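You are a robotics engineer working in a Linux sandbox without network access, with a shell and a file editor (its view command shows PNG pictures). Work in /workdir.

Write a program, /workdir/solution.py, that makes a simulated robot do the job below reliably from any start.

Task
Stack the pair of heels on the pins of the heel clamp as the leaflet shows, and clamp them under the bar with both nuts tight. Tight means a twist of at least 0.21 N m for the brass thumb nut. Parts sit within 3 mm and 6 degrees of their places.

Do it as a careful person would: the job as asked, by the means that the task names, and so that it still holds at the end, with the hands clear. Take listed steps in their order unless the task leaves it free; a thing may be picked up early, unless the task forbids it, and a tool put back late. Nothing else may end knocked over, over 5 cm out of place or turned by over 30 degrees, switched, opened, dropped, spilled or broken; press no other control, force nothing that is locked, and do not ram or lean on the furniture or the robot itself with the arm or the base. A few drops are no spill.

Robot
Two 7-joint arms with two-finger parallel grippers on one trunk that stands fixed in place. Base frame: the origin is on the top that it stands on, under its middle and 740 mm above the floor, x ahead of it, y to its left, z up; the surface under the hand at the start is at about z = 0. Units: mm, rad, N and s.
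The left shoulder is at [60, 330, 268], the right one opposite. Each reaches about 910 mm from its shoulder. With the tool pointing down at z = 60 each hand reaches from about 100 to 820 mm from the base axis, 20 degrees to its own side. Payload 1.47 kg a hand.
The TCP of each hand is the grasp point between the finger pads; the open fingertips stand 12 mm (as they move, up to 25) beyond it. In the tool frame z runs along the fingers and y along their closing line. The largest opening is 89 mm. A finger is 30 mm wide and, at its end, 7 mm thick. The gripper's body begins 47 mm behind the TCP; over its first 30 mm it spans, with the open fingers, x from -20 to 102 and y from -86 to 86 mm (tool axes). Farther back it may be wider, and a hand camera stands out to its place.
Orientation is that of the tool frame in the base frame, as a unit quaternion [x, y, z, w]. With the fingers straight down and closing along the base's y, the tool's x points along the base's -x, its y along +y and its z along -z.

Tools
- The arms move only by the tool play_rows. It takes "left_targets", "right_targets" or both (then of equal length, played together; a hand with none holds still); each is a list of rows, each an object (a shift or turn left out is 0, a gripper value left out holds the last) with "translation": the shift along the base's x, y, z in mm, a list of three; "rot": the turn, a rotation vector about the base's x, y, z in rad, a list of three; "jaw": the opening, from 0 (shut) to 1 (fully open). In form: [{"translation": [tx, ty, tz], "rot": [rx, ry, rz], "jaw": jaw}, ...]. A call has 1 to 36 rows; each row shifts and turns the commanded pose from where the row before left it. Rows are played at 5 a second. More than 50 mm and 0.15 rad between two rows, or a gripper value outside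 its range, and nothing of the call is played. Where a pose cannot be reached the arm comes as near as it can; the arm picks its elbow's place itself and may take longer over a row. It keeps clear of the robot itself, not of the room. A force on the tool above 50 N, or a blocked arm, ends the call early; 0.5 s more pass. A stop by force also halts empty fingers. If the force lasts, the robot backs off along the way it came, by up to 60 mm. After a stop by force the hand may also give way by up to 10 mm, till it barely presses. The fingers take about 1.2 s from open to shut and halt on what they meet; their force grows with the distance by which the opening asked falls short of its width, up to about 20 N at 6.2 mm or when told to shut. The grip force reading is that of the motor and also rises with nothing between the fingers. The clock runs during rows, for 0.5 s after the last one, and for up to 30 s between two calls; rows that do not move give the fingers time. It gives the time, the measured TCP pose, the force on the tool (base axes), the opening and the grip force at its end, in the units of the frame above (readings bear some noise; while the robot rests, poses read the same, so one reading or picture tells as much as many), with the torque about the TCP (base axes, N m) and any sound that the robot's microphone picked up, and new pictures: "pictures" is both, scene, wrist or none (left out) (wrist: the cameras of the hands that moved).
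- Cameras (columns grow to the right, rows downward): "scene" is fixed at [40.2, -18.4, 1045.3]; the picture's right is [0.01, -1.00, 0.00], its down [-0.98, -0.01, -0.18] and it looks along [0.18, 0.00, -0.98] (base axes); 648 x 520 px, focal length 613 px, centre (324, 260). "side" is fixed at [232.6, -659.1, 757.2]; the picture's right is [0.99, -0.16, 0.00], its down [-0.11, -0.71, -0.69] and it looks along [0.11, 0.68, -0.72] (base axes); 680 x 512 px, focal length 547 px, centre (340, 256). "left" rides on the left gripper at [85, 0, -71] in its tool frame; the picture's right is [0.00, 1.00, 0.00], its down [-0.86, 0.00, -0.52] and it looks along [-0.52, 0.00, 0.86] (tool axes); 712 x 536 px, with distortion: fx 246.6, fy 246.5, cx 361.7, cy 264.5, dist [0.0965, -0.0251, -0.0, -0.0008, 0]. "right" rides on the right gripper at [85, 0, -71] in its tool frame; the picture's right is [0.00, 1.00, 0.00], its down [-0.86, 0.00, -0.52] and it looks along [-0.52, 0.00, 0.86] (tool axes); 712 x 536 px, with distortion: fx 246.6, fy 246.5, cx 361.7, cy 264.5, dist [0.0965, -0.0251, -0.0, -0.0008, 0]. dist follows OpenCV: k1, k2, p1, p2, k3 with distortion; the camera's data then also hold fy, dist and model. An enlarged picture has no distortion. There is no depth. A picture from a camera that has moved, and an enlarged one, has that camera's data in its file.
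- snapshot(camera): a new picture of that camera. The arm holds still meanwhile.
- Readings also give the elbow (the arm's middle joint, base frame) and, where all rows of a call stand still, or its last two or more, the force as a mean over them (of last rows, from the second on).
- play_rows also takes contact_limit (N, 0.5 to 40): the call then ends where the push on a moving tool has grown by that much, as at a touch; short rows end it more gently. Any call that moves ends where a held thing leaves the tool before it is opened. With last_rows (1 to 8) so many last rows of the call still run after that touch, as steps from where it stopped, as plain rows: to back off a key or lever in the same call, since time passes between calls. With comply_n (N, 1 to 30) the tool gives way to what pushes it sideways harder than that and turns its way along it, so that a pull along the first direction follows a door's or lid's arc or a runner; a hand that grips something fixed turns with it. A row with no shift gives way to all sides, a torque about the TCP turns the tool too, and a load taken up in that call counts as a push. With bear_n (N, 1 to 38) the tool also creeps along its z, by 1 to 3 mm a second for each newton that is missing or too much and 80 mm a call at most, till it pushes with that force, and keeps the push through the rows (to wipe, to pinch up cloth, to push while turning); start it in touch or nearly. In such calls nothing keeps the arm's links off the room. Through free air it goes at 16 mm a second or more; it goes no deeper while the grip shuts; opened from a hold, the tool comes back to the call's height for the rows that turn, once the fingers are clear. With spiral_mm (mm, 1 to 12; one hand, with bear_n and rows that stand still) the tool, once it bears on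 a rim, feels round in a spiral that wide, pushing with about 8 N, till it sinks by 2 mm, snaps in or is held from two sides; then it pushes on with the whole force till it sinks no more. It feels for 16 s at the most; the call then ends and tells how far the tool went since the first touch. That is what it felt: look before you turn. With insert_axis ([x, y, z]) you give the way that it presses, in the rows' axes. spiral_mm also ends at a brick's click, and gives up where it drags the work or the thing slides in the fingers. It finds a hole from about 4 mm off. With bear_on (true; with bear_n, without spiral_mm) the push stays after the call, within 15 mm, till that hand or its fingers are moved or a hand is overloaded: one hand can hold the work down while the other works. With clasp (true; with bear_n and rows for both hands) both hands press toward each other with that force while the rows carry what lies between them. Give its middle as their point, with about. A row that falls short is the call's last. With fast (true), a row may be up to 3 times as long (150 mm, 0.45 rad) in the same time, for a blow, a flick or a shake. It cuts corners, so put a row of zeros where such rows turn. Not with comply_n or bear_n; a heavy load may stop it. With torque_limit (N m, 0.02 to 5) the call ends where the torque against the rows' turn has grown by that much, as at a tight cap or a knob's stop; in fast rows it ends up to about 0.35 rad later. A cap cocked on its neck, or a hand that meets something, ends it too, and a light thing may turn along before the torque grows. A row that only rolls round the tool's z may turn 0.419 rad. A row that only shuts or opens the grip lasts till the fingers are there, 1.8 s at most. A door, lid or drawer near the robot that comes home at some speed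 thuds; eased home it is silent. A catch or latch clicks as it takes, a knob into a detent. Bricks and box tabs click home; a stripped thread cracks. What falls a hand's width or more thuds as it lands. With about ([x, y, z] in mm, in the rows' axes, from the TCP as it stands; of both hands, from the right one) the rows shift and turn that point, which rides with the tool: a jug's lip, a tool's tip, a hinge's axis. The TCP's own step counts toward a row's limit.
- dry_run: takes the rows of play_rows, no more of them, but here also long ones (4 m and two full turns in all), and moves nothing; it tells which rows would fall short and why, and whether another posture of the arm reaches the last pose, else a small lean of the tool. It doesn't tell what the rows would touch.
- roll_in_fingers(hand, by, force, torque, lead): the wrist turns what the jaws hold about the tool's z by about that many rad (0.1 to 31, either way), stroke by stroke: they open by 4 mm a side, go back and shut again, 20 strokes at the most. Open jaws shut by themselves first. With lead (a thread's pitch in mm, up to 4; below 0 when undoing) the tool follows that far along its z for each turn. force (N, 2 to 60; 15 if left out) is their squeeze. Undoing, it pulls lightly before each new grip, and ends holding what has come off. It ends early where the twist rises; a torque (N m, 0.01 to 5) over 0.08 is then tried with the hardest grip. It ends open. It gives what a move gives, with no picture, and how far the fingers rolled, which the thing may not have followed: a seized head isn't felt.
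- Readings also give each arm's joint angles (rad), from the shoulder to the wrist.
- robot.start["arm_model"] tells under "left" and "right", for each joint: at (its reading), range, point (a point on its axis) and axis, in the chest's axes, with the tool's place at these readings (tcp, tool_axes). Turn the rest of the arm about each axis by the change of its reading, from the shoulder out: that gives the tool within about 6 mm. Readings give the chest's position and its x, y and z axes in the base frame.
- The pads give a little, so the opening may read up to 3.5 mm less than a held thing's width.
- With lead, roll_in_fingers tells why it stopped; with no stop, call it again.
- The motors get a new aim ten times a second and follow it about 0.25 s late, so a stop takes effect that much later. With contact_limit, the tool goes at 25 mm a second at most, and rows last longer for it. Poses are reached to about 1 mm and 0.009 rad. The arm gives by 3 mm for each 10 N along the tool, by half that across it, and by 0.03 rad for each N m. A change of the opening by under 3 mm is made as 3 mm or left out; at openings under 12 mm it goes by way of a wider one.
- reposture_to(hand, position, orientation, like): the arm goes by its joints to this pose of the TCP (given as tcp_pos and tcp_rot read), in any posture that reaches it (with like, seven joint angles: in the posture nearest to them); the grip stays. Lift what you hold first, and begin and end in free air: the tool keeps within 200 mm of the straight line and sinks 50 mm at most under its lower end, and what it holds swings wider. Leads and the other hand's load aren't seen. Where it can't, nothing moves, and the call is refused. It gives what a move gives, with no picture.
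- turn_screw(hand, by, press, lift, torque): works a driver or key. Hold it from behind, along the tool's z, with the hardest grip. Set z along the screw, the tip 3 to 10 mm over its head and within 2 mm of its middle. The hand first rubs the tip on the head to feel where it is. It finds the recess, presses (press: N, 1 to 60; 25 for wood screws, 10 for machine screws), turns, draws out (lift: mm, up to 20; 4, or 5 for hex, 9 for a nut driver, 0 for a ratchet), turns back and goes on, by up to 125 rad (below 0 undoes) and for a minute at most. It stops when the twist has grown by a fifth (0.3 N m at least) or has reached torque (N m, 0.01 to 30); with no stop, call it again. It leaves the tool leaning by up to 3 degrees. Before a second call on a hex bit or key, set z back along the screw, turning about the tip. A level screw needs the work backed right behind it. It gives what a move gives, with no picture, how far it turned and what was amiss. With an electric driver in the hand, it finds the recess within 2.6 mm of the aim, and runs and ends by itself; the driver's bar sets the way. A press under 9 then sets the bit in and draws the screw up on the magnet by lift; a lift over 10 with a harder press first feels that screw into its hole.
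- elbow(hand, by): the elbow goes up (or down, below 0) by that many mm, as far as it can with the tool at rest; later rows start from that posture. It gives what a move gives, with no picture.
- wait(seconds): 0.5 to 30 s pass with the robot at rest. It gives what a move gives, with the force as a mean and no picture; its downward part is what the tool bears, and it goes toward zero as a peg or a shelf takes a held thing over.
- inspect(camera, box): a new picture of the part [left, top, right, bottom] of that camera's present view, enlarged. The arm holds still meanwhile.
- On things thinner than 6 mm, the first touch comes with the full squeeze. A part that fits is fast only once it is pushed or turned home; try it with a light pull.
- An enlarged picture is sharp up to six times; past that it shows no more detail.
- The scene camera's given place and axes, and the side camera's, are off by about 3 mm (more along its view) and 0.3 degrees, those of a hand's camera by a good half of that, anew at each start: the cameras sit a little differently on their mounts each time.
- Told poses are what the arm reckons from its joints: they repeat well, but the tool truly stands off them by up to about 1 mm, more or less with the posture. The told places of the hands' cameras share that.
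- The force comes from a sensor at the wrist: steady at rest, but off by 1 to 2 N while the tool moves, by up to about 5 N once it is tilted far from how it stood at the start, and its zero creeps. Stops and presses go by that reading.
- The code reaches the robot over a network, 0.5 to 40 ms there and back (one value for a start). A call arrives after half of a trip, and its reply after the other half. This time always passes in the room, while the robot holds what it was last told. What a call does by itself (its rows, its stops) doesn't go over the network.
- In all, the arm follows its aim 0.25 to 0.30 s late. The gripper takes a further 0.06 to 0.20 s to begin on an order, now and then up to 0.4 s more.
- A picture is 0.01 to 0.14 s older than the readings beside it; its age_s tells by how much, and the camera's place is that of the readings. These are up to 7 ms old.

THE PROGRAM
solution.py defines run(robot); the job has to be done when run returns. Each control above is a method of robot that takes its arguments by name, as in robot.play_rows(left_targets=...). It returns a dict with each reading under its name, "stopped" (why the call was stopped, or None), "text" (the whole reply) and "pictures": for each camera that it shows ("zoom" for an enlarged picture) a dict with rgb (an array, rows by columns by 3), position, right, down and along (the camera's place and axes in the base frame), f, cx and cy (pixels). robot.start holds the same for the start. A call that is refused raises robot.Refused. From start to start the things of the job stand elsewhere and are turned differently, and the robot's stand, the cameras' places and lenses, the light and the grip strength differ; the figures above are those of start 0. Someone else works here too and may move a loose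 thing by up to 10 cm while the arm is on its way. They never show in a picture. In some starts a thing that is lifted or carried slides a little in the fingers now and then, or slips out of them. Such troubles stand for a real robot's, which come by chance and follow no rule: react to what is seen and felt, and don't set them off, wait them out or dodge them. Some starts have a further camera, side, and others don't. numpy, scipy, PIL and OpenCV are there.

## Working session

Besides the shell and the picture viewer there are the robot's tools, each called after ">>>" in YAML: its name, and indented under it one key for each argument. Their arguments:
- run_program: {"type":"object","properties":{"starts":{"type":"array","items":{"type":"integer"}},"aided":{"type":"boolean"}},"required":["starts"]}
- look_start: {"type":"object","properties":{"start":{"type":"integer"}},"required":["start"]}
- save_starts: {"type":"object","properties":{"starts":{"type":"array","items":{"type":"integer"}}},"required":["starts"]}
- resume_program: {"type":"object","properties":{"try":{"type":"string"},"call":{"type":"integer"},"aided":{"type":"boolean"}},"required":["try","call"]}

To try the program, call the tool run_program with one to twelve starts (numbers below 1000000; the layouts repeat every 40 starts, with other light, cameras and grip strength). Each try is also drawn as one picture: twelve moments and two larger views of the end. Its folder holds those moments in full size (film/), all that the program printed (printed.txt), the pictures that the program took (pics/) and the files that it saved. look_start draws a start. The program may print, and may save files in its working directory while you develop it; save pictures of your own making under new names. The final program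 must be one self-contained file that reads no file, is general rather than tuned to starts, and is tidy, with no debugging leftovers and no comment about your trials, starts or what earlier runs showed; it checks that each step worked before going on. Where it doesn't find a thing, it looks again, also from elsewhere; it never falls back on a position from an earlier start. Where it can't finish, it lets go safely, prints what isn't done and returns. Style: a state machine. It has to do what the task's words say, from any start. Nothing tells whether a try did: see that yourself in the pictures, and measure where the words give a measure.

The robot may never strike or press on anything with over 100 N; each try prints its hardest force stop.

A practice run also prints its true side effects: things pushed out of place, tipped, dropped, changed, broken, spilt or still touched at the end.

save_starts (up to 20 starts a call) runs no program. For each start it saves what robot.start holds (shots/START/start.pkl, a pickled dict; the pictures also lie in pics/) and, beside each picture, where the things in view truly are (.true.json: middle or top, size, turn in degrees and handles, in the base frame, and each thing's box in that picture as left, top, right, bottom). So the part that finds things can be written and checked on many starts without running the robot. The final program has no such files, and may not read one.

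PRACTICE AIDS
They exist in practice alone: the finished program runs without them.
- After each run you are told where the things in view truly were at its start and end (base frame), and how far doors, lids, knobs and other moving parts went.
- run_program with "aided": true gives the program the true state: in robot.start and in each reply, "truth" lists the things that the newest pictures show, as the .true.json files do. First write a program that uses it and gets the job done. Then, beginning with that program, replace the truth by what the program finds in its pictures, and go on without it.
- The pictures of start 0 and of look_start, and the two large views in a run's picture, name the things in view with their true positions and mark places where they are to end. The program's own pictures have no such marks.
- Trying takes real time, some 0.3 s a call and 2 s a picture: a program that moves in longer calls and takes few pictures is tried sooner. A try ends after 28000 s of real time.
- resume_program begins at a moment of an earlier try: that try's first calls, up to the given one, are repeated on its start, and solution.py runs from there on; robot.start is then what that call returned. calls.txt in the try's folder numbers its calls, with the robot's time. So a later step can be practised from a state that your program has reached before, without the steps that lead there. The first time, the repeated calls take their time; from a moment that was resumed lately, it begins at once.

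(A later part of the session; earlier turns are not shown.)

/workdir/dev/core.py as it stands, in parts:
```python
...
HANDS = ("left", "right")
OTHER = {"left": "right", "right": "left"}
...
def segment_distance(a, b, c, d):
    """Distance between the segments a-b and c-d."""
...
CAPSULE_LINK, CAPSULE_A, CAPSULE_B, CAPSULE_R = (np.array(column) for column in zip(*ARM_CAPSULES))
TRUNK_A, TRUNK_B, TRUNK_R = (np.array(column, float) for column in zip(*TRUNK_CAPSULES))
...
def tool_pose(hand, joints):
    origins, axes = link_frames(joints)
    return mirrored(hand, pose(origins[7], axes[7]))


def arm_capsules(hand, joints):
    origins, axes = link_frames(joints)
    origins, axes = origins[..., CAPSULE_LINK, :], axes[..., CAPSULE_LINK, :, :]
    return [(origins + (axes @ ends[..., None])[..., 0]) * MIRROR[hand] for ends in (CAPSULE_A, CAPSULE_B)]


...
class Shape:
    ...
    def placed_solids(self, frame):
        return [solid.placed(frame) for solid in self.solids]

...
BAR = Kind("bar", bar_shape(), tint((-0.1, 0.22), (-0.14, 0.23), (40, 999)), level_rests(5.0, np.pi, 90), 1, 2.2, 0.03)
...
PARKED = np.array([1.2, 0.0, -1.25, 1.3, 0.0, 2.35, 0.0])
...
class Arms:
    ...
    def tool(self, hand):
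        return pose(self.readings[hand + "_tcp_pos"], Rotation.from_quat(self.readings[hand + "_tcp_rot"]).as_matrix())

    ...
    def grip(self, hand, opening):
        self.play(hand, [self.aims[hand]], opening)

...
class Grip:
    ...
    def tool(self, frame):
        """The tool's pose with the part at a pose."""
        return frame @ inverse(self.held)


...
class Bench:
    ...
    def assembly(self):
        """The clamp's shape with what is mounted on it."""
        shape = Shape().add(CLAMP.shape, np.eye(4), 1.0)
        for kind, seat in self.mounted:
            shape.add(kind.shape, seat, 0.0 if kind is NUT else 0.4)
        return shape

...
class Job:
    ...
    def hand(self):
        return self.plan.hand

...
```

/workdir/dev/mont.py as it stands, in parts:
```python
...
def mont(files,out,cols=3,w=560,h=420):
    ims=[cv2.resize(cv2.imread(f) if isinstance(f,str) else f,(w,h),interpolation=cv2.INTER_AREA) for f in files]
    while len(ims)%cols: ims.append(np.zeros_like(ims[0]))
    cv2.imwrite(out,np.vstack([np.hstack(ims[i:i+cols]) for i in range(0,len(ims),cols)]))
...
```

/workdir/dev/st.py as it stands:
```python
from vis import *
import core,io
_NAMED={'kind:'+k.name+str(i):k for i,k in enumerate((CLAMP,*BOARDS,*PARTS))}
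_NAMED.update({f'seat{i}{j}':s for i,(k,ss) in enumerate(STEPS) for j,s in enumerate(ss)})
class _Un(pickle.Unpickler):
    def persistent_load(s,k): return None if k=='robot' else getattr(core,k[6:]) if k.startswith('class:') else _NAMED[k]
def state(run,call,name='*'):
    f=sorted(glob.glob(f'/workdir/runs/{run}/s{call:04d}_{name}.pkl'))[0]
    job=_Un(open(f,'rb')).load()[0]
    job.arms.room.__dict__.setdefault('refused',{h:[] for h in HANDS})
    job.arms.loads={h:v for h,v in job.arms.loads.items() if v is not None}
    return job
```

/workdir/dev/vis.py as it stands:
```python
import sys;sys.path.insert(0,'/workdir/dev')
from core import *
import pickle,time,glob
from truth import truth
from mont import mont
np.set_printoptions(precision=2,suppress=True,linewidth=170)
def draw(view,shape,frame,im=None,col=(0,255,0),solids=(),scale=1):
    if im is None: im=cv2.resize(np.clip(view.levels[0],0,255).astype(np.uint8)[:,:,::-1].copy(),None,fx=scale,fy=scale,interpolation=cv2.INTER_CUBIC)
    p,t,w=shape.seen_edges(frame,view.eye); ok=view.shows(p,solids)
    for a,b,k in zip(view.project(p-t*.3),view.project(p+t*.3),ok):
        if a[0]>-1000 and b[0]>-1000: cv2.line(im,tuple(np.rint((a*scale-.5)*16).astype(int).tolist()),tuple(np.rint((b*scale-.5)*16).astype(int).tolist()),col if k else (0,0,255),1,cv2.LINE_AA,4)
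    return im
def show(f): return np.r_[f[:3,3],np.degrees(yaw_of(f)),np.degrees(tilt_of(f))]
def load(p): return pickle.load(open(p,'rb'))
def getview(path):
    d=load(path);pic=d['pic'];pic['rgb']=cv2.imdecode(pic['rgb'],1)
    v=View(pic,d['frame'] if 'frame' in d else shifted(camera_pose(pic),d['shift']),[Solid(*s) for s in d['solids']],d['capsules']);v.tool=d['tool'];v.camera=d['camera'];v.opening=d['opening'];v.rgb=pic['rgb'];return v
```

```bash
cd /workdir && n=$(grep -n 'Setback the clamp is not' runs/023_start121/log.txt | head -1 | cut -d: -f1); sed -n "$((n-22)),$((n+32))p" runs/023_start121/log.txt | cut -c1-220
```

```text
   c230 t364.8 play r n1 d[0. 0. 0.] r[0. 0. 0.] jaw38  -> [160.4, -488.2, 133.9] F[-0.2, 0.8, -0.7] T[-0.12, -0.02, 0.01] o38.5 g0.1 
   fit bar v[88] [ 167.23 -496.7     8.21  171.84    1.18] sup0.92 seen1.00 moved[0.27 1.5  0.51] 3.0
   c232 t366.3 play r n3 d[ -0.34  -6.17 -61.21] r[ 3.3  0.2 -0.1]  -> [160.3, -494.9, 72.7] F[-0.3, 0.7, -0.6] T[-0.11, -0.03, 0.0] o38.5 g0.0 
   fit bar v[89] [ 167.67 -496.43    8.22  171.81    0.45] sup0.92 seen1.00 moved[0.44 0.27 0.01] 1.3
== grasp c233 t366.3 cpu107 bar 
   c234 t367.4 play r n1 d[ 0.02 -1.16 -4.  ] r[ 1.3 -0.4 -0. ]  -> [159.6, -495.9, 68.6] F[-0.4, 0.5, -0.6] T[-0.06, -0.04, 0.01] o38.5 g0.1 
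   c235 t370.4 play r n12 d[ -0.18   0.19 -34.  ] r[0. 0. 0.] {'contact_limit': 5.0} -> [160.0, -495.3, 34.8] F[-0.5, 0.7, -0.6] T[-0.1, -0.07, 0.01] o38.5 g0.0 
   c236 t371.8 play r n1 d[0. 0. 0.] r[0. 0. 0.] jaw0  -> [160.1, -495.2, 34.8] F[-0.6, 0.7, -0.4] T[-0.12, -0.07, 0.01] o24.0 g28.3 
   c237 t372.8 play r n1 d[ 0.  0. 10.] r[0. 0. 0.]  -> [159.9, -496.1, 45.2] F[0.0, 0.3, -1.9] T[-0.04, 0.01, 0.01] o24.0 g28.2 
   c238 t374.8 play r n7 d[ 0.42 -0.45 78.57] r[0. 0. 0.]  -> [160.2, -496.6, 123.8] F[-0.5, 0.4, -2.2] T[-0.04, -0.04, 0.01] o24.0 g27.8 
== carry c238 t374.8 cpu107 bar 
   c239 t377.4 repo r   -> [225.3, -679.1, 165.3] F[-0.7, 2.0, -2.3] T[-0.29, -0.09, -0.02] o24.0 g27.8 
   refused reposture_to was refused: it found no way there; nothing moved
   c240 t378.8 repo r   -> [435.1, -543.9, 222.9] F[-0.8, 2.5, -1.0] T[-0.23, 0.0, -0.24] o24.0 g27.8 
   c241 t380.8 repo r   -> [469.3, -288.6, 242.6] F[-0.4, 0.5, -0.8] T[-0.15, 0.07, -0.11] o24.0 g27.4 
   c242 t383.4 repo r   -> [204.5, -156.4, 123.3] F[-0.5, 0.3, -2.2] T[-0.05, -0.07, 0.01] o24.0 g27.7 
== align c242 t383.4 cpu108 bar 
   fit bar v[90] [ 197.01 -153.99   96.83  -17.88    0.7 ] sup0.84 seen0.64 moved[ 0.17 -0.1  -0.07] 0.6
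   fit assembly v[91] [ 196.05 -154.31   -0.31  162.51    0.16] sup0.65 seen0.28 moved[-0.41  0.01  0.43] 0.20
   c245 t384.9 play r n2 d[15.2  47.63 -0.12] r[0. 0. 0.]  -> [219.5, -108.2, 121.9] F[-0.2, 0.3, -2.2] T[-0.05, -0.03, 0.01] o24.0 g27.3 
   fit assembly v[92] [ 196.21 -154.55   -0.83  162.25    0.17] sup0.57 seen0.71 moved[-0.26 -0.23 -0.09] 0.07
   c247 t386.3 play r n2 d[-15.2  -47.63   0.12] r[0. 0. 0.]  -> [203.9, -156.5, 122.9] F[-0.4, 0.7, -2.1] T[-0.1, -0.05, 0.02] o24.0 g28.0 
!! Setback the clamp is not where it was
== recover c247 t386.3 cpu109 bar 
== search c247 t386.3 cpu109 bar 
   c248 t387.6 repo r   -> [196.8, -154.0, 229.7] F[-0.3, 0.6, -2.0] T[-0.09, -0.04, 0.02] o24.0 g27.8 
   fit assembly v[93] [ 233.47 -237.17   -0.53  162.64    0.  ] sup0.12 seen0.92 moved[-1.47  1.09 -0.53] 0.64
   fit assembly v[93] [  54.82 -268.88    0.06  -82.86    0.  ] sup0.07 seen0.18 moved[-0.11 -1.82  0.06] 1.86
   fit assembly v[93] [ 146.04 -102.44   -0.14   72.      0.  ] sup0.10 seen0.63 moved[-0.1  -0.98 -0.14] 0.00
   fit assembly v[93] [  95.71 -258.6    -0.16   55.01    0.  ] sup0.11 seen0.48 moved[-0.03  3.66 -0.16] 1.99
   c250 t392.5 repo r   -> [196.5, -154.2, 229.7] F[-0.4, 0.3, -2.3] T[-0.03, -0.05, 0.01] o24.0 g28.0 
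   fit assembly v[94] [ 148.55 -193.87   -0.09   95.36    0.  ] sup0.13 seen0.42 moved[ 2.42  1.19 -0.09] 0.64
   fit assembly v[94] [ 158.77 -106.34   -0.68  170.52    0.  ] sup0.12 seen0.56 moved[ 0.63 -2.49 -0.68] 0.48
   fit assembly v[94] [147.27 -99.96   0.04  80.43   0.  ] sup0.10 seen0.74 moved[ 3.53 -0.91  0.04] 2.43
   fit assembly v[94] [ 304.36 -180.46   -0.18  -13.49    0.  ] sup0.09 seen0.71 moved[-4.97  0.2  -0.18] 1.51
   c252 t398.7 repo r   -> [196.7, -154.1, 230.6] F[-0.5, 0.7, -2.2] T[-0.11, -0.05, 0.02] o24.0 g27.8 
   fit assembly v[95] [ 104.42 -126.57    0.24  168.42    0.01] sup0.14 seen0.68 moved[ 1.48 -1.12  0.24] 0.42
   fit assembly v[95] [  85.13 -136.13    0.01   -8.51    0.  ] sup0.10 seen0.81 moved[1.4  1.33 0.01] 3.49
   fit assembly v[95] [ 284.61 -213.74    0.07   74.04    0.  ] sup0.11 seen0.67 moved[-3.13  2.92  0.07] 0.96
   fit assembly v[95] [ 194.13 -288.83   -0.05    8.41    0.  ] sup0.05 seen0.44 moved[-0.01 -0.18 -0.05] 0.59
   c254 t403.7 repo r   -> [260.2, -49.5, 300.3] F[-0.5, 0.2, -2.3] T[-0.03, -0.07, 0.01] o24.0 g27.5 
   fit assembly v[96] [ 196.19 -154.09   -0.32  162.39    0.01] sup0.64 seen0.94 moved[-4.71  0.71 -0.32] 0.39
   fit assembly v[96] [ 111.06 -131.79   -0.59  167.15    0.01] sup0.33 seen0.68 moved[-1.04  1.41 -0.59] 0.85
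   fit assembly v[96] [129.54 -98.64  -0.13 -57.79   0.  ] sup0.28 seen0.53 moved[ 3.04 -1.44 -0.13] 0.79
   fit assembly v[96] [ 205.03 -118.5    -0.24 -178.93    0.  ] sup0.19 seen0.57 moved[-0.67  0.3  -0.24] 1.93
   fit assembly v[96] [ 184.22 -153.6    -0.76  163.38    0.01] sup0.24 seen0.94 moved[ 3.12  1.2  -0.76] 1.38
   fit assembly v[96] [ 248.37 -210.54   -0.53  -76.01    0.  ] sup0.18 seen0.94 moved[ 0.07 -0.54 -0.53] 1.01
   fit assembly v[96] [ 211.25 -214.06    0.04 -113.9     0.  ] sup0.15 seen0.98 moved[1.35 0.74 0.04] 0.10
   fit assembly v[96] [ 251.88 -143.56   -0.2   159.97    0.01] sup0.21 seen0.94 moved[ 1.18 -0.76 -0.2 ] 0.97
   fit assembly v[97] [ 196.33 -153.83   -0.6   162.44    0.08] sup0.66 seen0.94 moved[ 0.14  0.26 -0.28] 0.09
   fit assembly v[97] [ 196.33 -153.86   -0.64  162.46    0.14] sup0.67 seen0.94 moved[-0.   -0.03 -0.04] 0.06
   fit clamp v[97] [ 196.33 -153.86   -0.64  162.46    0.14] sup0.67 seen0.94 moved[ 0.13  0.23 -0.32] 0.1
== carry c256 t403.7 cpu121 bar 
   c257 t409.9 repo r   -> [203.5, -156.0, 122.4] F[-0.1, 0.2, -2.2] T[-0.05, -0.01, 0.01] o24.0 g27.7 
== align c257 t409.9 cpu122 bar 
```

```bash
cd /workdir && cat > dev/t20.py <<'E'
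from st import *
job=state('023_start121',242,'align');b=job.bench;F=load('/workdir/runs/023_start121/fits.pkl');ims=[]
for n in (91,92,97):
    v=getview(f'/workdir/runs/023_start121/v{n:03d}.pkl');f=[x for x in F if x[1]==[n]][0][3]
    ims.append(v.rgb[:,:,::-1].copy());ims.append(draw(v,b.assembly(),f,v.rgb[:,:,::-1].copy(),solids=BAR.shape.placed_solids(v.tool@job.grip.held)))
mont(ims,'/workdir/view/a.png',2,712,536)
E
python3 dev/t20.py; grep -h 'fit assembly' runs/023_start*/log.txt >/dev/null; for s in runs/023_*; do echo $s $(awk '/^== align/{k=$6$7} /^== (insert|recover)/{k=""} /fit assembly/{if(k!="" && $0 !~ /x/){ if (match($0,/sup[0-9.]+ seen[0-9.]+/) && ($0 ~ /\[ *[0-9.]+ +-?[0-9.]+ +-?[0-2]\.[0-9 ]/)) printf "%s:%s ", substr(k,1,1), substr($0,RSTART+4,3) "/" substr($0,RSTART+13,3)}}' $s/log.txt | cut -c1-420); done
```

```text
runs/023_start120 w:.73/.52 w:.77/.58 w:.76/.68 w:.75/.59 w:.79/.51 m:.73/.63 m:.77/.59 m:.74/.95 m:.75/.82 n:.74/.57 n:.76/.64 n:.74/.95 n:.77/.84 r:.73/.62 r:.81/.77 r:.77/.68 r:.93/.79 r:.73/.62 r:.80/.79 r:.77/.68 r:.93/.80 r:.93/.80 r:.72/.63 r:.63/.82 r:.22/.84 r:.59/.82 r:.64/.82 r:.39/.94 r:.40/.91 r:.76/.69 r:.93/.79 r:.92/.80 r:.72/.62 r:.61/.83 r:.61/.85 r:.57/.82 r:.26/.80 r:.27/.85 r:.58/.82 r:.58/.82 r:.38/.91 r:.37/.94
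runs/023_start121 w:.79/.55 w:.80/.49 w:.79/.70 w:.73/.55 m:.71/.56 m:.79/.62 m:.70/.54 m:.68/.62 n:.70/.57 n:.74/.65 n:.63/.73 n:.64/.65 r:.86/.80 r:.71/.63 r:.80/.80 r:.73/.68 r:.72/.61 r:.79/.80 r:.33/.86 r:.30/.87 r:.36/.86 r:.54/.82 r:.54/.82 r:.34/.83 r:.35/.82 r:.41/.94 r:.41/.92 r:.35/.79 r:.39/.92 r:.75/.67 r:.91/.82 r:.91/.82 r:.67/.63 r:.83/.80 r:.71/.51 b:.65/.28 b:.57/.71 b:.65/.26 b:.61/.63 b:.65/.27 b:.60/.71 b:.65/.28
runs/023_start122 w:.84/.55 w:.85/.48 w:.82/.52 w:.79/.58 m:.76/.63 m:.79/.56 m:.75/.54 m:.77/.62 n:.75/.67 n:.74/.61 n:.73/.57 n:.77/.66 r:.92/.80 r:.92/.80 r:.72/.62 r:.83/.80 r:.77/.69 r:.88/.82 r:.87/.82 r:.64/.74 r:.80/.82 r:.41/.85 r:.34/.88 r:.44/.86 r:.48/.94 r:.35/.80 r:.43/.81 r:.67/.63 b:.67/.29 b:.74/.66 b:.70/.28 b:.72/.28 b:.71/.32 t:.74/.73 t:.73/.59 t:.71/.77
runs/023_start125 w:.80/.51 w:.83/.59 w:.84/.53 w:.83/.59 w:.79/.59 w:.81/.50 m:.70/.62 m:.75/.55 m:.79/.95 m:.82/.79 n:.73/.68 n:.76/.60 n:.68/.72 n:.75/.64 n:.69/.73 n:.74/.63 r:.92/.80 r:.76/.63 r:.83/.79 r:.79/.67 r:.94/.79 r:.66/.73 r:.81/.82 r:.84/.77 r:.75/.63 b:.62/.28 b:.74/.71 b:.70/.29 t:.65/.63 t:.65/.52
runs/023_start130 w:.77/.52 w:.81/.58 w:.72/.58 w:.77/.51 m:.75/.56 m:.77/.61 m:.70/.54 m:.76/.61 n:.71/.57 n:.74/.65 n:.67/.72 n:.70/.62 r:.87/.80 r:.87/.80 r:.71/.62 r:.77/.80 r:.29/.77 r:.36/.83 r:.43/.80 r:.45/.80 r:.49/.80 r:.55/.86 r:.25/.77 r:.28/.82 r:.75/.68 r:.71/.61 r:.77/.69 r:.92/.80 r:.73/.62 r:.75/.69 b:.62/.29 b:.66/.61 b:.68/.29 t:.61/.60 t:.64/.54 t:.56/.56 t:.69/.82 t:.64/.70 t:.66/.68
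runs/023_start134 w:.80/.51 w:.83/.57 w:.76/.57 w:.81/.50 m:.75/.56 m:.79/.61 m:.75/.66 m:.73/.58 n:.76/.95 n:.77/.84 n:.76/.58 n:.79/.65 r:.91/.82 r:.75/.61 r:.80/.82 r:.50/.84 r:.52/.82 r:.44/.91 r:.41/.94 r:.42/.95 r:.49/.95 r:.39/.82 r:.43/.94 r:.79/.73 r:.91/.81 r:.92/.81 r:.70/.57 r:.80/.81 r:.71/.48 r:.90/.81 r:.69/.57 r:.81/.83 r:.71/.49 r:.92/.81 r:.69/.57 r:.76/.83 r:.76/.83 r:.46/.90 r:.48/.84 r:.48/.81 r:.32/.85 r:.41/.94
runs/023_start136 w:.82/.53 w:.86/.60 w:.78/.58 w:.84/.57 m:.74/.57 m:.78/.65 m:.78/.54 m:.82/.64 n:.81/.58 n:.83/.65 n:.72/.00 n:.72/.86 r:.87/.82 r:.76/.61 r:.82/.82 r:.78/.71 r:.88/.79 r:.70/.74 r:.71/.72 b:.69/.29 b:.69/.73 b:.73/.30 t:.70/.45 t:.72/.41 t:.72/.45 t:.74/.42
runs/023_start137 w:.74/.51 w:.77/.65 w:.73/.59 w:.78/.51 m:.73/.56 m:.73/.67 m:.70/.67 m:.69/.57 n:.71/.95 n:.76/.83 n:.67/.72 n:.67/.64 r:.88/.80 r:.74/.61 r:.81/.86 r:.72/.73 r:.89/.82 r:.66/.74 r:.85/.82 r:.69/.63 b:.61/.28 b:.67/.65 b:.68/.29 t:.72/.45 t:.77/.42 t:.64/.99 t:.66/.97 t:.67/.97
runs/023_start154 w:.86/.55 w:.85/.52 w:.78/.59 w:.81/.56 m:.80/.64 m:.81/.61 m:.76/.54 m:.79/.61 n:.74/.68 n:.74/.65 n:.73/.57 n:.80/.67 r:.92/.82 r:.92/.82 r:.74/.61 r:.80/.69 r:.80/.88 r:.82/.62 r:.78/.94 r:.79/.94 r:.43/.89 r:.49/.91 r:.32/.80 r:.33/.82 r:.78/.94 r:.78/.94 r:.37/.87 r:.58/.88 r:.59/.86 r:.49/.91 r:.33/.79 r:.81/.72
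runs/023_start156 w:.81/.51 w:.84/.57 w:.83/.54 w:.83/.57 m:.78/.63 m:.85/.57 m:.79/.67 m:.78/.63 n:.80/.61 n:.81/.70 n:.75/.72 n:.74/.66 r:.93/.80 r:.71/.73 r:.76/.72 r:.93/.80 r:.70/.73 r:.79/.89 r:.79/.94 r:.80/.88 r:.79/.94 r:.41/.86 r:.61/.87 r:.67/.84 r:.27/.85 r:.75/.72 r:.90/.79 r:.70/.73 r:.73/.70 b:.70/.27 b:.68/.69 b:.76/.28 t:.70/.91 t:.70/.86 t:.67/.63 t:.65/.55
```

View /workdir/view/a.png

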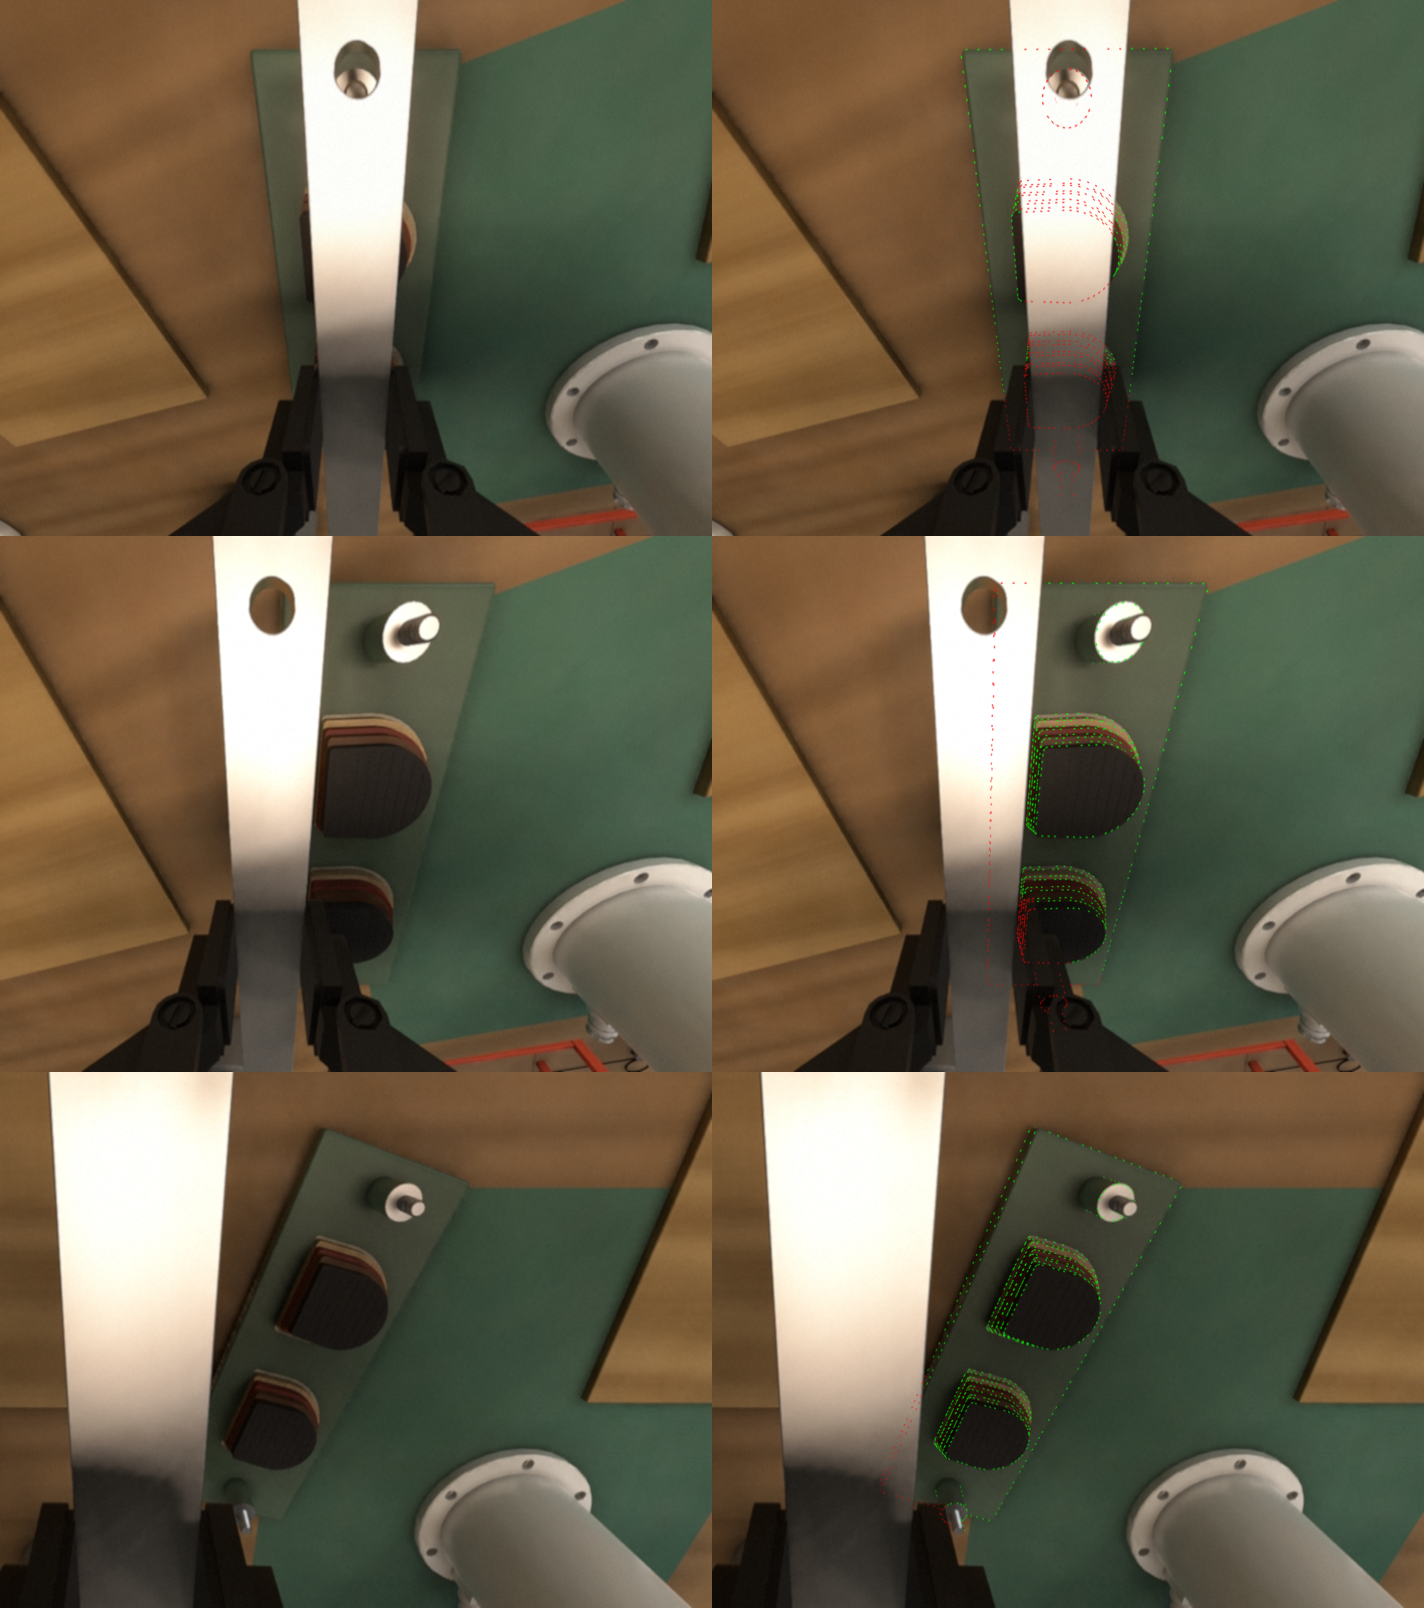

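```bash
cd /workdir && for s in 125 122; do n=$(grep -n 'Setback reposture' runs/023_start$s/log.txt | head -1 | cut -d: -f1); sed -n "$((n-20)),$((n+12))p" runs/023_start$s/log.txt | grep -v 'fit ' | cut -c1-200; echo; done
```

```text
   c360 t616.2 play r n3 d[  1.65   0.58 -62.74] r[-0.5  0.3  0. ]  -> [386.9, -510.1, 73.0] F[0.1, -0.2, 0.3] T[0.04, 0.01, -0.01] o42.8 g0.0 
== grasp c361 t616.2 cpu136 thumb nut 
   c362 t618.6 play r n1 d[ 0.04  0.3  -4.12] r[-0.1 -0.   0.3]  -> [387.4, -510.2, 69.0] F[-0.2, 0.1, 0.1] T[-0.01, -0.03, -0.01] o42.8 g0.0 
   c363 t621.6 play r n12 d[  0.16  -0.34 -34.  ] r[-0.  0. -0.] {'contact_limit': 5.0} -> [387.6, -510.5, 35.6] F[-0.1, 0.0, 0.5] T[0.01, -0.02, -0.01] o42.8 g0.1 
   c364 t622.7 play r n1 d[0. 0. 0.] r[0. 0. 0.] jaw0  -> [387.7, -510.4, 35.6] F[-0.2, -0.3, 0.6] T[-0.02, -0.01, -0.01] o30.0 g24.3 
   c365 t623.6 play r n1 d[ 0.  0. 10.] r[ 0. -0.  0.]  -> [387.3, -510.4, 45.9] F[0.1, -0.1, -0.6] T[0.02, 0.02, -0.02] o30.0 g23.6 
   c366 t625.6 play r n7 d[-0.37  0.76 77.29] r[0. 0. 0.]  -> [386.1, -509.7, 122.4] F[0.0, 0.1, -0.4] T[0.0, 0.0, -0.03] o30.0 g23.9 
== carry c366 t625.6 cpu136 thumb nut 
   c367 t627.4 repo l   -> [367.5, 345.4, 474.7] F[0.6, 0.4, 0.4] T[-0.08, 0.04, 0.03] o57.6 g0.0 
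   c368 t629.7 repo r   -> [466.4, -483.1, 214.9] F[0.8, 0.2, -1.0] T[-0.02, 0.07, -0.04] o30.0 g23.4 
   refused reposture_to was refused: it found no way there; nothing moved
   refused reposture_to was refused: it found no way there; nothing moved
   c369 t630.9 repo r   -> [419.6, -485.3, 193.3] F[1.0, 0.3, -1.1] T[-0.03, 0.12, -0.06] o30.0 g23.6 
   c370 t632.0 repo r   -> [351.7, -465.5, 158.7] F[0.8, 0.3, -0.6] T[-0.03, 0.12, -0.07] o30.0 g24.2 
   refused reposture_to was refused: it found no way there; nothing moved
   c371 t633.1 repo r   -> [267.9, -419.5, 128.4] F[0.5, -0.3, -0.5] T[0.06, 0.08, -0.02] o30.0 g24.1 
   refused reposture_to was refused: it found no way there; nothing moved
   c372 t634.1 repo r   -> [222.3, -386.8, 120.9] F[0.4, -0.3, -0.8] T[0.05, 0.06, -0.02] o30.0 g24.3 
   refused reposture_to was refused: it found no way there; nothing moved
!! Setback reposture_to was refused: it found no way there; nothing moved
== recover c372 t634.1 cpu137 thumb nut 
== carry c372 t634.1 cpu137 thumb nut 
   c373 t635.9 repo l   -> [367.5, 345.4, 474.7] F[0.5, 0.4, 0.4] T[-0.08, 0.05, 0.04] o57.6 g0.0 
   refused reposture_to was refused: it found no way there; nothing moved
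   c374 t636.8 repo r   -> [198.8, -369.9, 120.4] F[0.2, 0.0, -0.5] T[0.0, 0.03, -0.02] o30.0 g23.5 
   refused reposture_to was refused: it found no way there; nothing moved
   c375 t637.6 repo r   -> [188.0, -360.1, 120.9] F[0.0, -0.2, -0.4] T[0.03, 0.01, -0.02] o30.0 g23.6 
   refused reposture_to was refused: it found no way there; nothing moved
   c376 t638.4 repo r   -> [182.9, -354.3, 120.9] F[-0.1, -0.1, -0.3] T[0.02, -0.01, -0.02] o30.0 g23.7 
   refused reposture_to was refused: it found no way there; nothing moved
!! Setback reposture_to was refused: it found no way there; nothing moved
== recover c376 t638.4 cpu138 thumb nut 

   c403 t727.2 repo l   -> [384.0, -52.0, 314.4] F[1.7, 0.1, 0.2] T[-0.03, 0.24, 0.07] o58.9 g0.1 
   c404 t728.6 repo l   -> [300.6, -248.6, 127.3] F[1.0, 0.4, 0.2] T[-0.06, 0.15, 0.0] o58.9 g0.0 
   c405 t730.6 play l n1 d[0. 0. 0.] r[0. 0. 0.] jaw43  -> [300.3, -249.1, 127.4] F[0.6, 0.2, -0.3] T[-0.05, 0.08, 0.01] o42.8 g0.2 
   c407 t733.0 play l n3 d[  0.1   -2.48 -62.05] r[ 0.3  0.2 -0.1]  -> [300.2, -252.4, 66.2] F[0.6, 0.4, 0.3] T[-0.08, 0.07, 0.02] o42.8 g0.0 
== grasp c408 t733.0 cpu187 thumb nut 
   c409 t734.9 play l n1 d[-0.05  0.22 -3.91] r[-0.3 -0.1  0.3]  -> [299.8, -251.8, 60.9] F[0.9, 0.3, -0.1] T[-0.06, 0.13, 0.01] o42.8 g0.2 
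   c410 t737.8 play l n12 d[ -0.11  -0.   -34.  ] r[ 0. -0.  0.] {'contact_limit': 5.0} -> [300.2, -251.7, 27.6] F[0.7, 0.7, 0.1] T[-0.13, 0.1, 0.01] o42.8 g0.0 
   c411 t739.1 play l n1 d[0. 0. 0.] r[0. 0. 0.] jaw0  -> [300.3, -251.7, 27.8] F[0.6, 0.7, 0.5] T[-0.12, 0.07, 0.02] o27.6 g28.5 
   c412 t739.9 play l n1 d[ 0.  0. 10.] r[-0.  0.  0.]  -> [299.7, -251.8, 36.7] F[0.6, 0.2, -1.1] T[-0.05, 0.08, 0.01] o27.6 g28.2 
   c413 t742.0 play l n8 d[ 0.28  0.01 84.94] r[0. 0. 0.]  -> [299.8, -251.6, 122.3] F[0.6, 0.3, -1.2] T[-0.04, 0.08, 0.02] o27.6 g27.5 
== carry c413 t742.0 cpu187 thumb nut 
   refused reposture_to was refused: it found no way there; nothing moved
   c414 t743.3 repo l   -> [239.1, -296.2, 119.8] F[0.6, 0.4, -0.6] T[-0.08, 0.07, 0.0] o27.6 g27.9 
   refused reposture_to was refused: it found no way there; nothing moved
   c415 t744.2 repo l   -> [209.8, -314.6, 119.8] F[0.8, 0.1, -0.6] T[-0.03, 0.11, 0.01] o27.6 g28.0 
   refused reposture_to was refused: it found no way there; nothing moved
   c416 t745.0 repo l   -> [197.6, -323.0, 120.7] F[0.7, 0.7, -0.8] T[-0.11, 0.07, 0.02] o27.6 g27.8 
   refused reposture_to was refused: it found no way there; nothing moved
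!! Setback reposture_to was refused: it found no way there; nothing moved
== recover c416 t745.0 cpu188 thumb nut 
== carry c416 t745.0 cpu188 thumb nut 
   c417 t746.5 repo l   -> [244.4, -320.2, 155.7] F[0.3, 0.2, -0.7] T[-0.04, 0.04, 0.01] o27.6 g27.8 
   refused reposture_to was refused: it found no way there; nothing moved
   c418 t747.3 repo l   -> [214.5, -326.5, 137.8] F[0.9, 0.0, -0.5] T[-0.03, 0.09, 0.01] o27.6 g27.7 
   refused reposture_to was refused: it found no way there; nothing moved
   c419 t748.1 repo l   -> [199.1, -328.9, 129.1] F[0.5, 0.3, -0.8] T[-0.04, 0.07, 0.0] o27.6 g28.2 
   refused reposture_to was refused: it found no way there; nothing moved
   c420 t748.8 repo l   -> [191.4, -330.1, 124.7] F[0.9, 0.5, -0.7] T[-0.1, 0.11, 0.01] o27.6 g28.4 
   refused reposture_to was refused: it found no way there; nothing moved
!! Setback reposture_to was refused: it found no way there; nothing moved
== recover c420 t748.8 cpu188 thumb nut 
```

```bash
cd /workdir && sed -n 400,403p runs/023_start125/calls.txt | cut -c1-300; cat > dev/t21.py <<'E'
from st import *
import os
def pairs(hand,q,n=3):
    a,b=arm_capsules(hand,q);oa,ob=arm_capsules(OTHER[hand],PARKED);R=[]
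    for i in range(len(a)):
        for j in range(len(a)):
            if CAPSULE_LINK[j]-CAPSULE_LINK[i]>=(4 if CAPSULE_LINK[i]<4 else 3): R.append((segment_distance(a[i],b[i],a[j],b[j])-CAPSULE_R[i]-CAPSULE_R[j],f'own{i}-{j}'))
            if CAPSULE_LINK[j]>1:R.append((segment_distance(oa[i],ob[i],a[j],b[j])-CAPSULE_R[i]-CAPSULE_R[j],f'oth{i}-{j}'))
    for i in range(len(TRUNK_A)):
        for j in range(len(a)):
            if CAPSULE_LINK[j]>1:R.append((segment_distance(TRUNK_A[i],TRUNK_B[i],a[j],b[j])-TRUNK_R[i]-CAPSULE_R[j],f'trunk{i}-{j}'))
    return [(round(float(d)),s) for d,s in sorted(R)[:n]]
def desc(hand,q):
    T=tool_pose(hand,q);return f'{hand[0]} q{q} p{T[:3,3].round()} x{T[:3,0]} z{T[:3,2]} {pairs(hand,q)}'
if __name__=='__main__':
  for s in (122,125,136,156):
    f=sorted(glob.glob(f'/workdir/runs/023_start{s}/s*_finish.pkl'))[-1];job=state(f'023_start{s}',int(os.path.basename(f)[1:5]),'finish')
    print(s)
    for h in HANDS:
        for q in job.arms.room.refused[h][:4]:print('  ',desc(h,q))
E
python3 dev/t21.py; grep -h '   dry' runs/023_start*/log.txt | cut -c1-230
```

```text
400 621.6 s play_rows
401 622.7 s play_rows
402 623.6 s play_rows
403 625.6 s play_rows
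122
   l q[ 1.19  0.85  0.33  1.14 -0.27  1.2   1.05] p[ 184. -331.  122.] x[ 0.9  -0.44  0.  ] z[ 0.  0. -1.] [(8, 'oth3-19'), (11, 'oth1-19'), (15, 'oth3-17')]
   l q[ 1.12  0.87  0.46  1.13 -0.38  1.22  1.1 ] p[ 184. -331.  122.] x[ 0.9  -0.44  0.  ] z[ 0.  0. -1.] [(8, 'oth3-19'), (11, 'oth1-19'), (15, 'oth3-17')]
   l q[ 1.11  0.87  0.46  1.13 -0.38  1.22  1.11] p[ 187. -330.  122.] x[ 0.9  -0.43  0.01] z[ 0.01  0.   -1.  ] [(10, 'oth3-19'), (13, 'oth1-19'), (17, 'oth3-17')]
   l q[ 1.07  0.89  0.55  1.13 -0.45  1.23  1.14] p[ 188. -331.  126.] x[ 0.9  -0.44  0.01] z[ 0.01 -0.   -1.  ] [(10, 'oth3-19'), (14, 'oth1-19'), (18, 'oth3-17')]
125
   r q[ 0.57 -0.65 -0.44  2.89  2.8  -0.88 -2.01] p[ 179. -349.  122.] x[ 0.76 -0.64 -0.  ] z[-0.  0. -1.] [(10, 'own1-19'), (13, 'own3-18'), (14, 'own3-19')]
   r q[ 0.45 -0.62 -0.37  2.88  2.87 -0.86 -2.12] p[ 179. -349.  122.] x[ 0.76 -0.64 -0.  ] z[-0.  0. -1.] [(10, 'own1-19'), (15, 'own3-18'), (16, 'own3-19')]
   r q[ 0.58 -0.66 -0.45  2.89  2.77 -0.88 -2.  ] p[ 182. -354.  121.] x[ 0.77 -0.64  0.02] z[ 0.01 -0.01 -1.  ] [(12, 'own1-19'), (15, 'own3-19'), (16, 'own3-18')]
   r q[ 0.58 -0.66 -0.45  2.89  2.77 -0.88 -2.  ] p[ 182. -354.  121.] x[ 0.77 -0.64  0.02] z[ 0.01 -0.01 -1.  ] [(12, 'own1-19'), (15, 'own3-19'), (16, 'own3-18')]
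136
   r q[-1.13 -0.62 -0.33  2.88  2.89 -0.87 -1.95] p[  48. -447.  125.] x[-0.75 -0.66  0.  ] z[-0.  0. -1.] [(10, 'own3-18'), (16, 'own1-19'), (19, 'own3-16')]
   r q[-1.04 -0.64 -0.38  2.89  2.85 -0.88 -1.88] p[  48. -447.  125.] x[-0.75 -0.66  0.  ] z[-0.  0. -1.] [(9, 'own3-18'), (16, 'own1-19'), (18, 'own3-16')]
156
   r q[-1.96 -0.45 -0.08  2.85 -2.85 -0.86 -1.78] p[  76. -462.  128.] x[-0.86  0.44 -0.25] z[ 0.27 -0.03 -0.96] [(10, 'own1-22'), (19, 'own3-18'), (25, 'own1-18')]
   r q[-1.88 -0.46 -0.14  2.85 -2.88 -0.85 -1.73] p[  77. -461.  127.] x[-0.86  0.44 -0.25] z[ 0.27 -0.03 -0.96] [(9, 'own1-22'), (21, 'own3-18'), (25, 'own1-18')]
   dry right hand would fall short: row 1, 2 (row 1: the arm would meet the robot's body; short by 13.0 mm and 0.087 rad; no clear posture reaches the last pose from here; it does with the tool turned by [-0
```

```bash
cd /workdir && grep -n '^== \(engage\|tighten\|choose\)' runs/023_start136/log.txt | tail -9; n=$(grep -n '^== engage' runs/023_start136/log.txt | tail -1 | cut -d: -f1); sed -n "$((n-12)),$((n+34))p" runs/023_start136/log.txt | cut -c1-200
```

```text
355:== choose c245 t382.0 cpu108 rubber tip 
394:== choose c275 t427.3 cpu115 bar 
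395:== choose c275 t427.3 cpu115 bar 
427:== choose c300 t467.4 cpu128 thumb nut 
428:== engage c300 t467.4 cpu128 thumb nut 
505:== tighten c359 t643.8 cpu139 thumb nut 
531:== choose c384 t668.6 cpu140 thumb nut 
564:== choose c408 t715.6 cpu163 thumb nut 
565:== engage c408 t715.6 cpu163 thumb nut 
   fit assembly v[114] [ 221.08 -214.48    0.3   178.12    0.38] sup0.72 seen0.45 moved[0.02 0.63 0.05] 0.17
   c401 t709.5 play r n2 d[  0.01   0.85 -21.64] r[ 0.  -0.3 -0.1]  -> [116.7, -210.5, 100.9] F[0.5, 0.1, -0.6] T[-0.02, 0.08, 0.04] o30.0 g27.7 
   fit thumb nut v[115] [ 116.78 -210.56   74.91 -152.12    0.22] sup0.86 seen1.00 moved[ 0.06  0.04 -0.05] 0.2
   fit assembly v[116] [ 221.24 -214.4     0.18  178.14    0.43] sup0.74 seen0.42 moved[ 0.17  0.08 -0.13] 0.08
== insert c403 t709.5 cpu162 thumb nut 
   c404 t710.8 play r n1 d[ 0.06  0.13 -2.15] r[-0.2 -0.  -0.1]  -> [116.6, -210.1, 98.3] F[0.6, 0.3, -0.6] T[-0.04, 0.1, 0.03] o30.0 g27.4 
   c405 t713.3 play r n10 d[ 0.   0.  -9.5] r[0. 0. 0.] {'contact_limit': 4.0} -> [116.2, -210.5, 90.2] F[0.1, -0.3, -0.2] T[-0.04, 0.06, 0.04] o30.0 g27.7 stopped in row 10 (right hand): the force on
   c406 t714.5 play r n1 d[0. 0. 0.] r[0. 0. 0.] jaw37  -> [116.2, -210.1, 90.2] F[0.5, 0.1, -0.1] T[-0.02, 0.09, 0.04] o36.8 g0.1 
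   c407 t715.6 play r n3 d[ 0.    0.   28.26] r[0. 0. 0.]  -> [116.2, -210.6, 118.5] F[0.3, 0.1, -0.3] T[-0.01, 0.06, 0.03] o36.8 g0.0 
== check c407 t715.6 cpu162 thumb nut 
   fit thumb nut v[117] [ 115.82 -210.79   64.27   -0.43    0.31] sup0.84 seen1.00 moved[-0.46 -0.24  0.05] 151.7
== choose c408 t715.6 cpu163 thumb nut 
== engage c408 t715.6 cpu163 thumb nut 
   c409 t731.5 repo r   -> [123.5, -128.7, 186.7] F[-0.3, 1.1, -1.3] T[-0.1, -0.04, 0.02] o36.8 g0.0 
   c410 t735.8 repo r   -> [111.4, -176.3, 165.4] F[0.4, 0.5, -0.5] T[-0.07, 0.07, 0.05] o36.8 g0.1 
   c411 t736.9 repo r   -> [115.9, -210.8, 144.3] F[0.4, 0.4, 0.0] T[-0.08, 0.06, 0.04] o36.8 g0.0 
   c412 t737.7 play r n1 d[0. 0. 0.] r[0. 0. 0.] jaw37  -> [116.0, -210.7, 144.3] F[0.5, 0.4, 0.0] T[-0.07, 0.09, 0.04] o36.8 g0.0 
   fit thumb nut v[118] [ 115.83 -210.68   64.56   -0.35    0.32] sup0.90 seen1.00 moved[0.01 0.11 0.29] 0.5
   c414 t738.9 play r n2 d[ -0.07   0.12 -32.02] r[ 0.  -0.2  0. ]  -> [115.9, -210.8, 111.2] F[0.4, 0.4, -0.1] T[-0.06, 0.07, 0.04] o36.8 g0.0 
   fit thumb nut v[119] [ 116.03 -210.18   64.35   -0.35    0.19] sup0.89 seen1.00 moved[ 0.2   0.5  -0.21] 0.4
   c416 t741.6 play r n9 d[  0.2    0.5  -20.21] r[-0. -0.  0.] {'contact_limit': 5.0} -> [116.2, -209.9, 91.9] F[0.4, 0.3, -0.1] T[-0.05, 0.08, 0.05] o36.8 g0.1 
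== run_down c416 t741.6 cpu176 thumb nut 
   fit thumb nut v[120] [ 116.   -210.47   64.11   29.3     0.24] sup0.87 seen1.00 moved[-0.03 -0.3  -0.24] 29.3
   c418 t742.7 play r n1 d[-0.03 -0.3  -0.24] r[0. 0. 0.]  -> [116.2, -209.8, 92.0] F[0.4, 0.2, -0.2] T[-0.04, 0.08, 0.04] o36.8 g0.0 
   c419 t744.1 play r n1 d[0. 0. 0.] r[0. 0. 0.] jaw0  -> [115.9, -209.9, 92.1] F[-0.8, -0.2, -0.2] T[-0.04, 0.12, 0.02] o30.0 g28.0 
   c420 t747.5 play r n12 d[ 0.    0.   -0.31] r[  0.  -0. -90.] {'torque_limit': 0.12} -> [116.9, -210.6, 91.9] F[5.2, -1.4, -0.1] T[-0.03, 0.04, 0.06] o30.0 g28.8 
== turn_back c420 t747.5 cpu177 thumb nut 
   c421 t749.4 play r n1 d[0. 0. 0.] r[0. 0. 0.] jaw37  -> [116.9, -210.6, 91.8] F[0.5, 0.4, -0.2] T[-0.06, 0.09, 0.04] o36.8 g0.1 
   c422 t752.4 play r n12 d[ 0.03 -0.22  0.31] r[-0.  0. 90.]  -> [116.0, -209.8, 91.6] F[0.5, 0.1, -0.1] T[-0.01, 0.08, 0.04] o36.8 g0.1 
== run_down c422 t752.4 cpu177 thumb nut 
   fit thumb nut v[121] [ 115.9  -210.34   63.77   29.36    0.2 ] sup0.90 seen1.00 moved[-0.1   0.13 -0.03] 29.4
   c424 t753.5 play r n1 d[-1.03  0.48 -0.62] r[-0.3  0.2  0.1]  -> [114.9, -209.7, 91.5] F[0.6, 0.0, -0.2] T[0.0, 0.1, 0.04] o36.8 g0.0 
   c425 t754.9 play r n1 d[0. 0. 0.] r[0. 0. 0.] jaw0  -> [115.6, -209.7, 91.6] F[3.2, 0.3, -0.1] T[0.02, 0.05, 0.05] o30.0 g28.0 
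   c426 t757.8 play r n12 d[ 0.    0.   -0.31] r[  0.   0. -90.] {'torque_limit': 0.12} -> [117.2, -210.5, 91.1] F[8.0, -3.6, 0.3] T[-0.02, -0.1, 0.07] o30.0 g27.5 
== turn_back c426 t757.8 cpu177 thumb nut 
   c427 t759.2 play r n1 d[0. 0. 0.] r[0. 0. 0.] jaw37  -> [117.2, -210.5, 91.1] F[0.3, 0.2, -0.3] T[-0.04, 0.05, 0.03] o36.8 g0.0 
   c428 t762.3 play r n12 d[-0.11 -0.01  0.31] r[ 0. -0. 90.]  -> [115.1, -209.4, 90.6] F[0.3, -0.6, -0.4] T[0.07, 0.05, 0.04] o36.8 g0.0 
== run_down c428 t762.3 cpu177 thumb nut 
   fit thumb nut v[122] [ 115.91 -210.28   63.25   29.46    0.23] sup0.90 seen1.00 moved[ 0.01  0.06 -0.2 ] 29.5
   c430 t763.7 play r n1 d[-1.18  0.23 -0.44] r[ 0.1  0.1 -0.2]  -> [114.2, -208.6, 90.7] F[0.6, 0.0, -0.3] T[0.0, 0.09, 0.04] o36.8 g0.0 
   c431 t764.9 play r n1 d[0. 0. 0.] r[0. 0. 0.] jaw0  -> [115.3, -208.6, 90.8] F[4.9, 1.5, -0.1] T[0.02, 0.03, 0.07] o30.0 g27.7 
   c432 t767.9 play r n12 d[ 0.    0.   -0.31] r[  0.  -0. -90.] {'torque_limit': 0.12} -> [117.3, -210.2, 90.3] F[15.2, -2.0, -0.1] T[-0.01, -0.2, 0.08] o30.0 g27.9 
== turn_back c432 t767.9 cpu178 thumb nut 
   c433 t769.5 play r n1 d[0. 0. 0.] r[0. 0. 0.] jaw37  -> [117.3, -210.3, 90.3] F[0.5, 0.2, -0.1] T[-0.04, 0.07, 0.04] o36.8 g0.1 
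   c434 t772.4 play r n12 d[ 0.26 -0.3   0.31] r[-0.  0. 90.]  -> [113.8, -208.9, 91.1] F[0.4, 0.3, -0.5] T[-0.05, 0.06, 0.05] o36.8 g0.1 
== run_down c434 t772.4 cpu178 thumb nut 
   fit thumb nut v[123] [ 115.19 -210.18   63.07   29.2     0.16] sup0.90 seen1.00 moved[-0.72  0.1   0.13] 29.2
```

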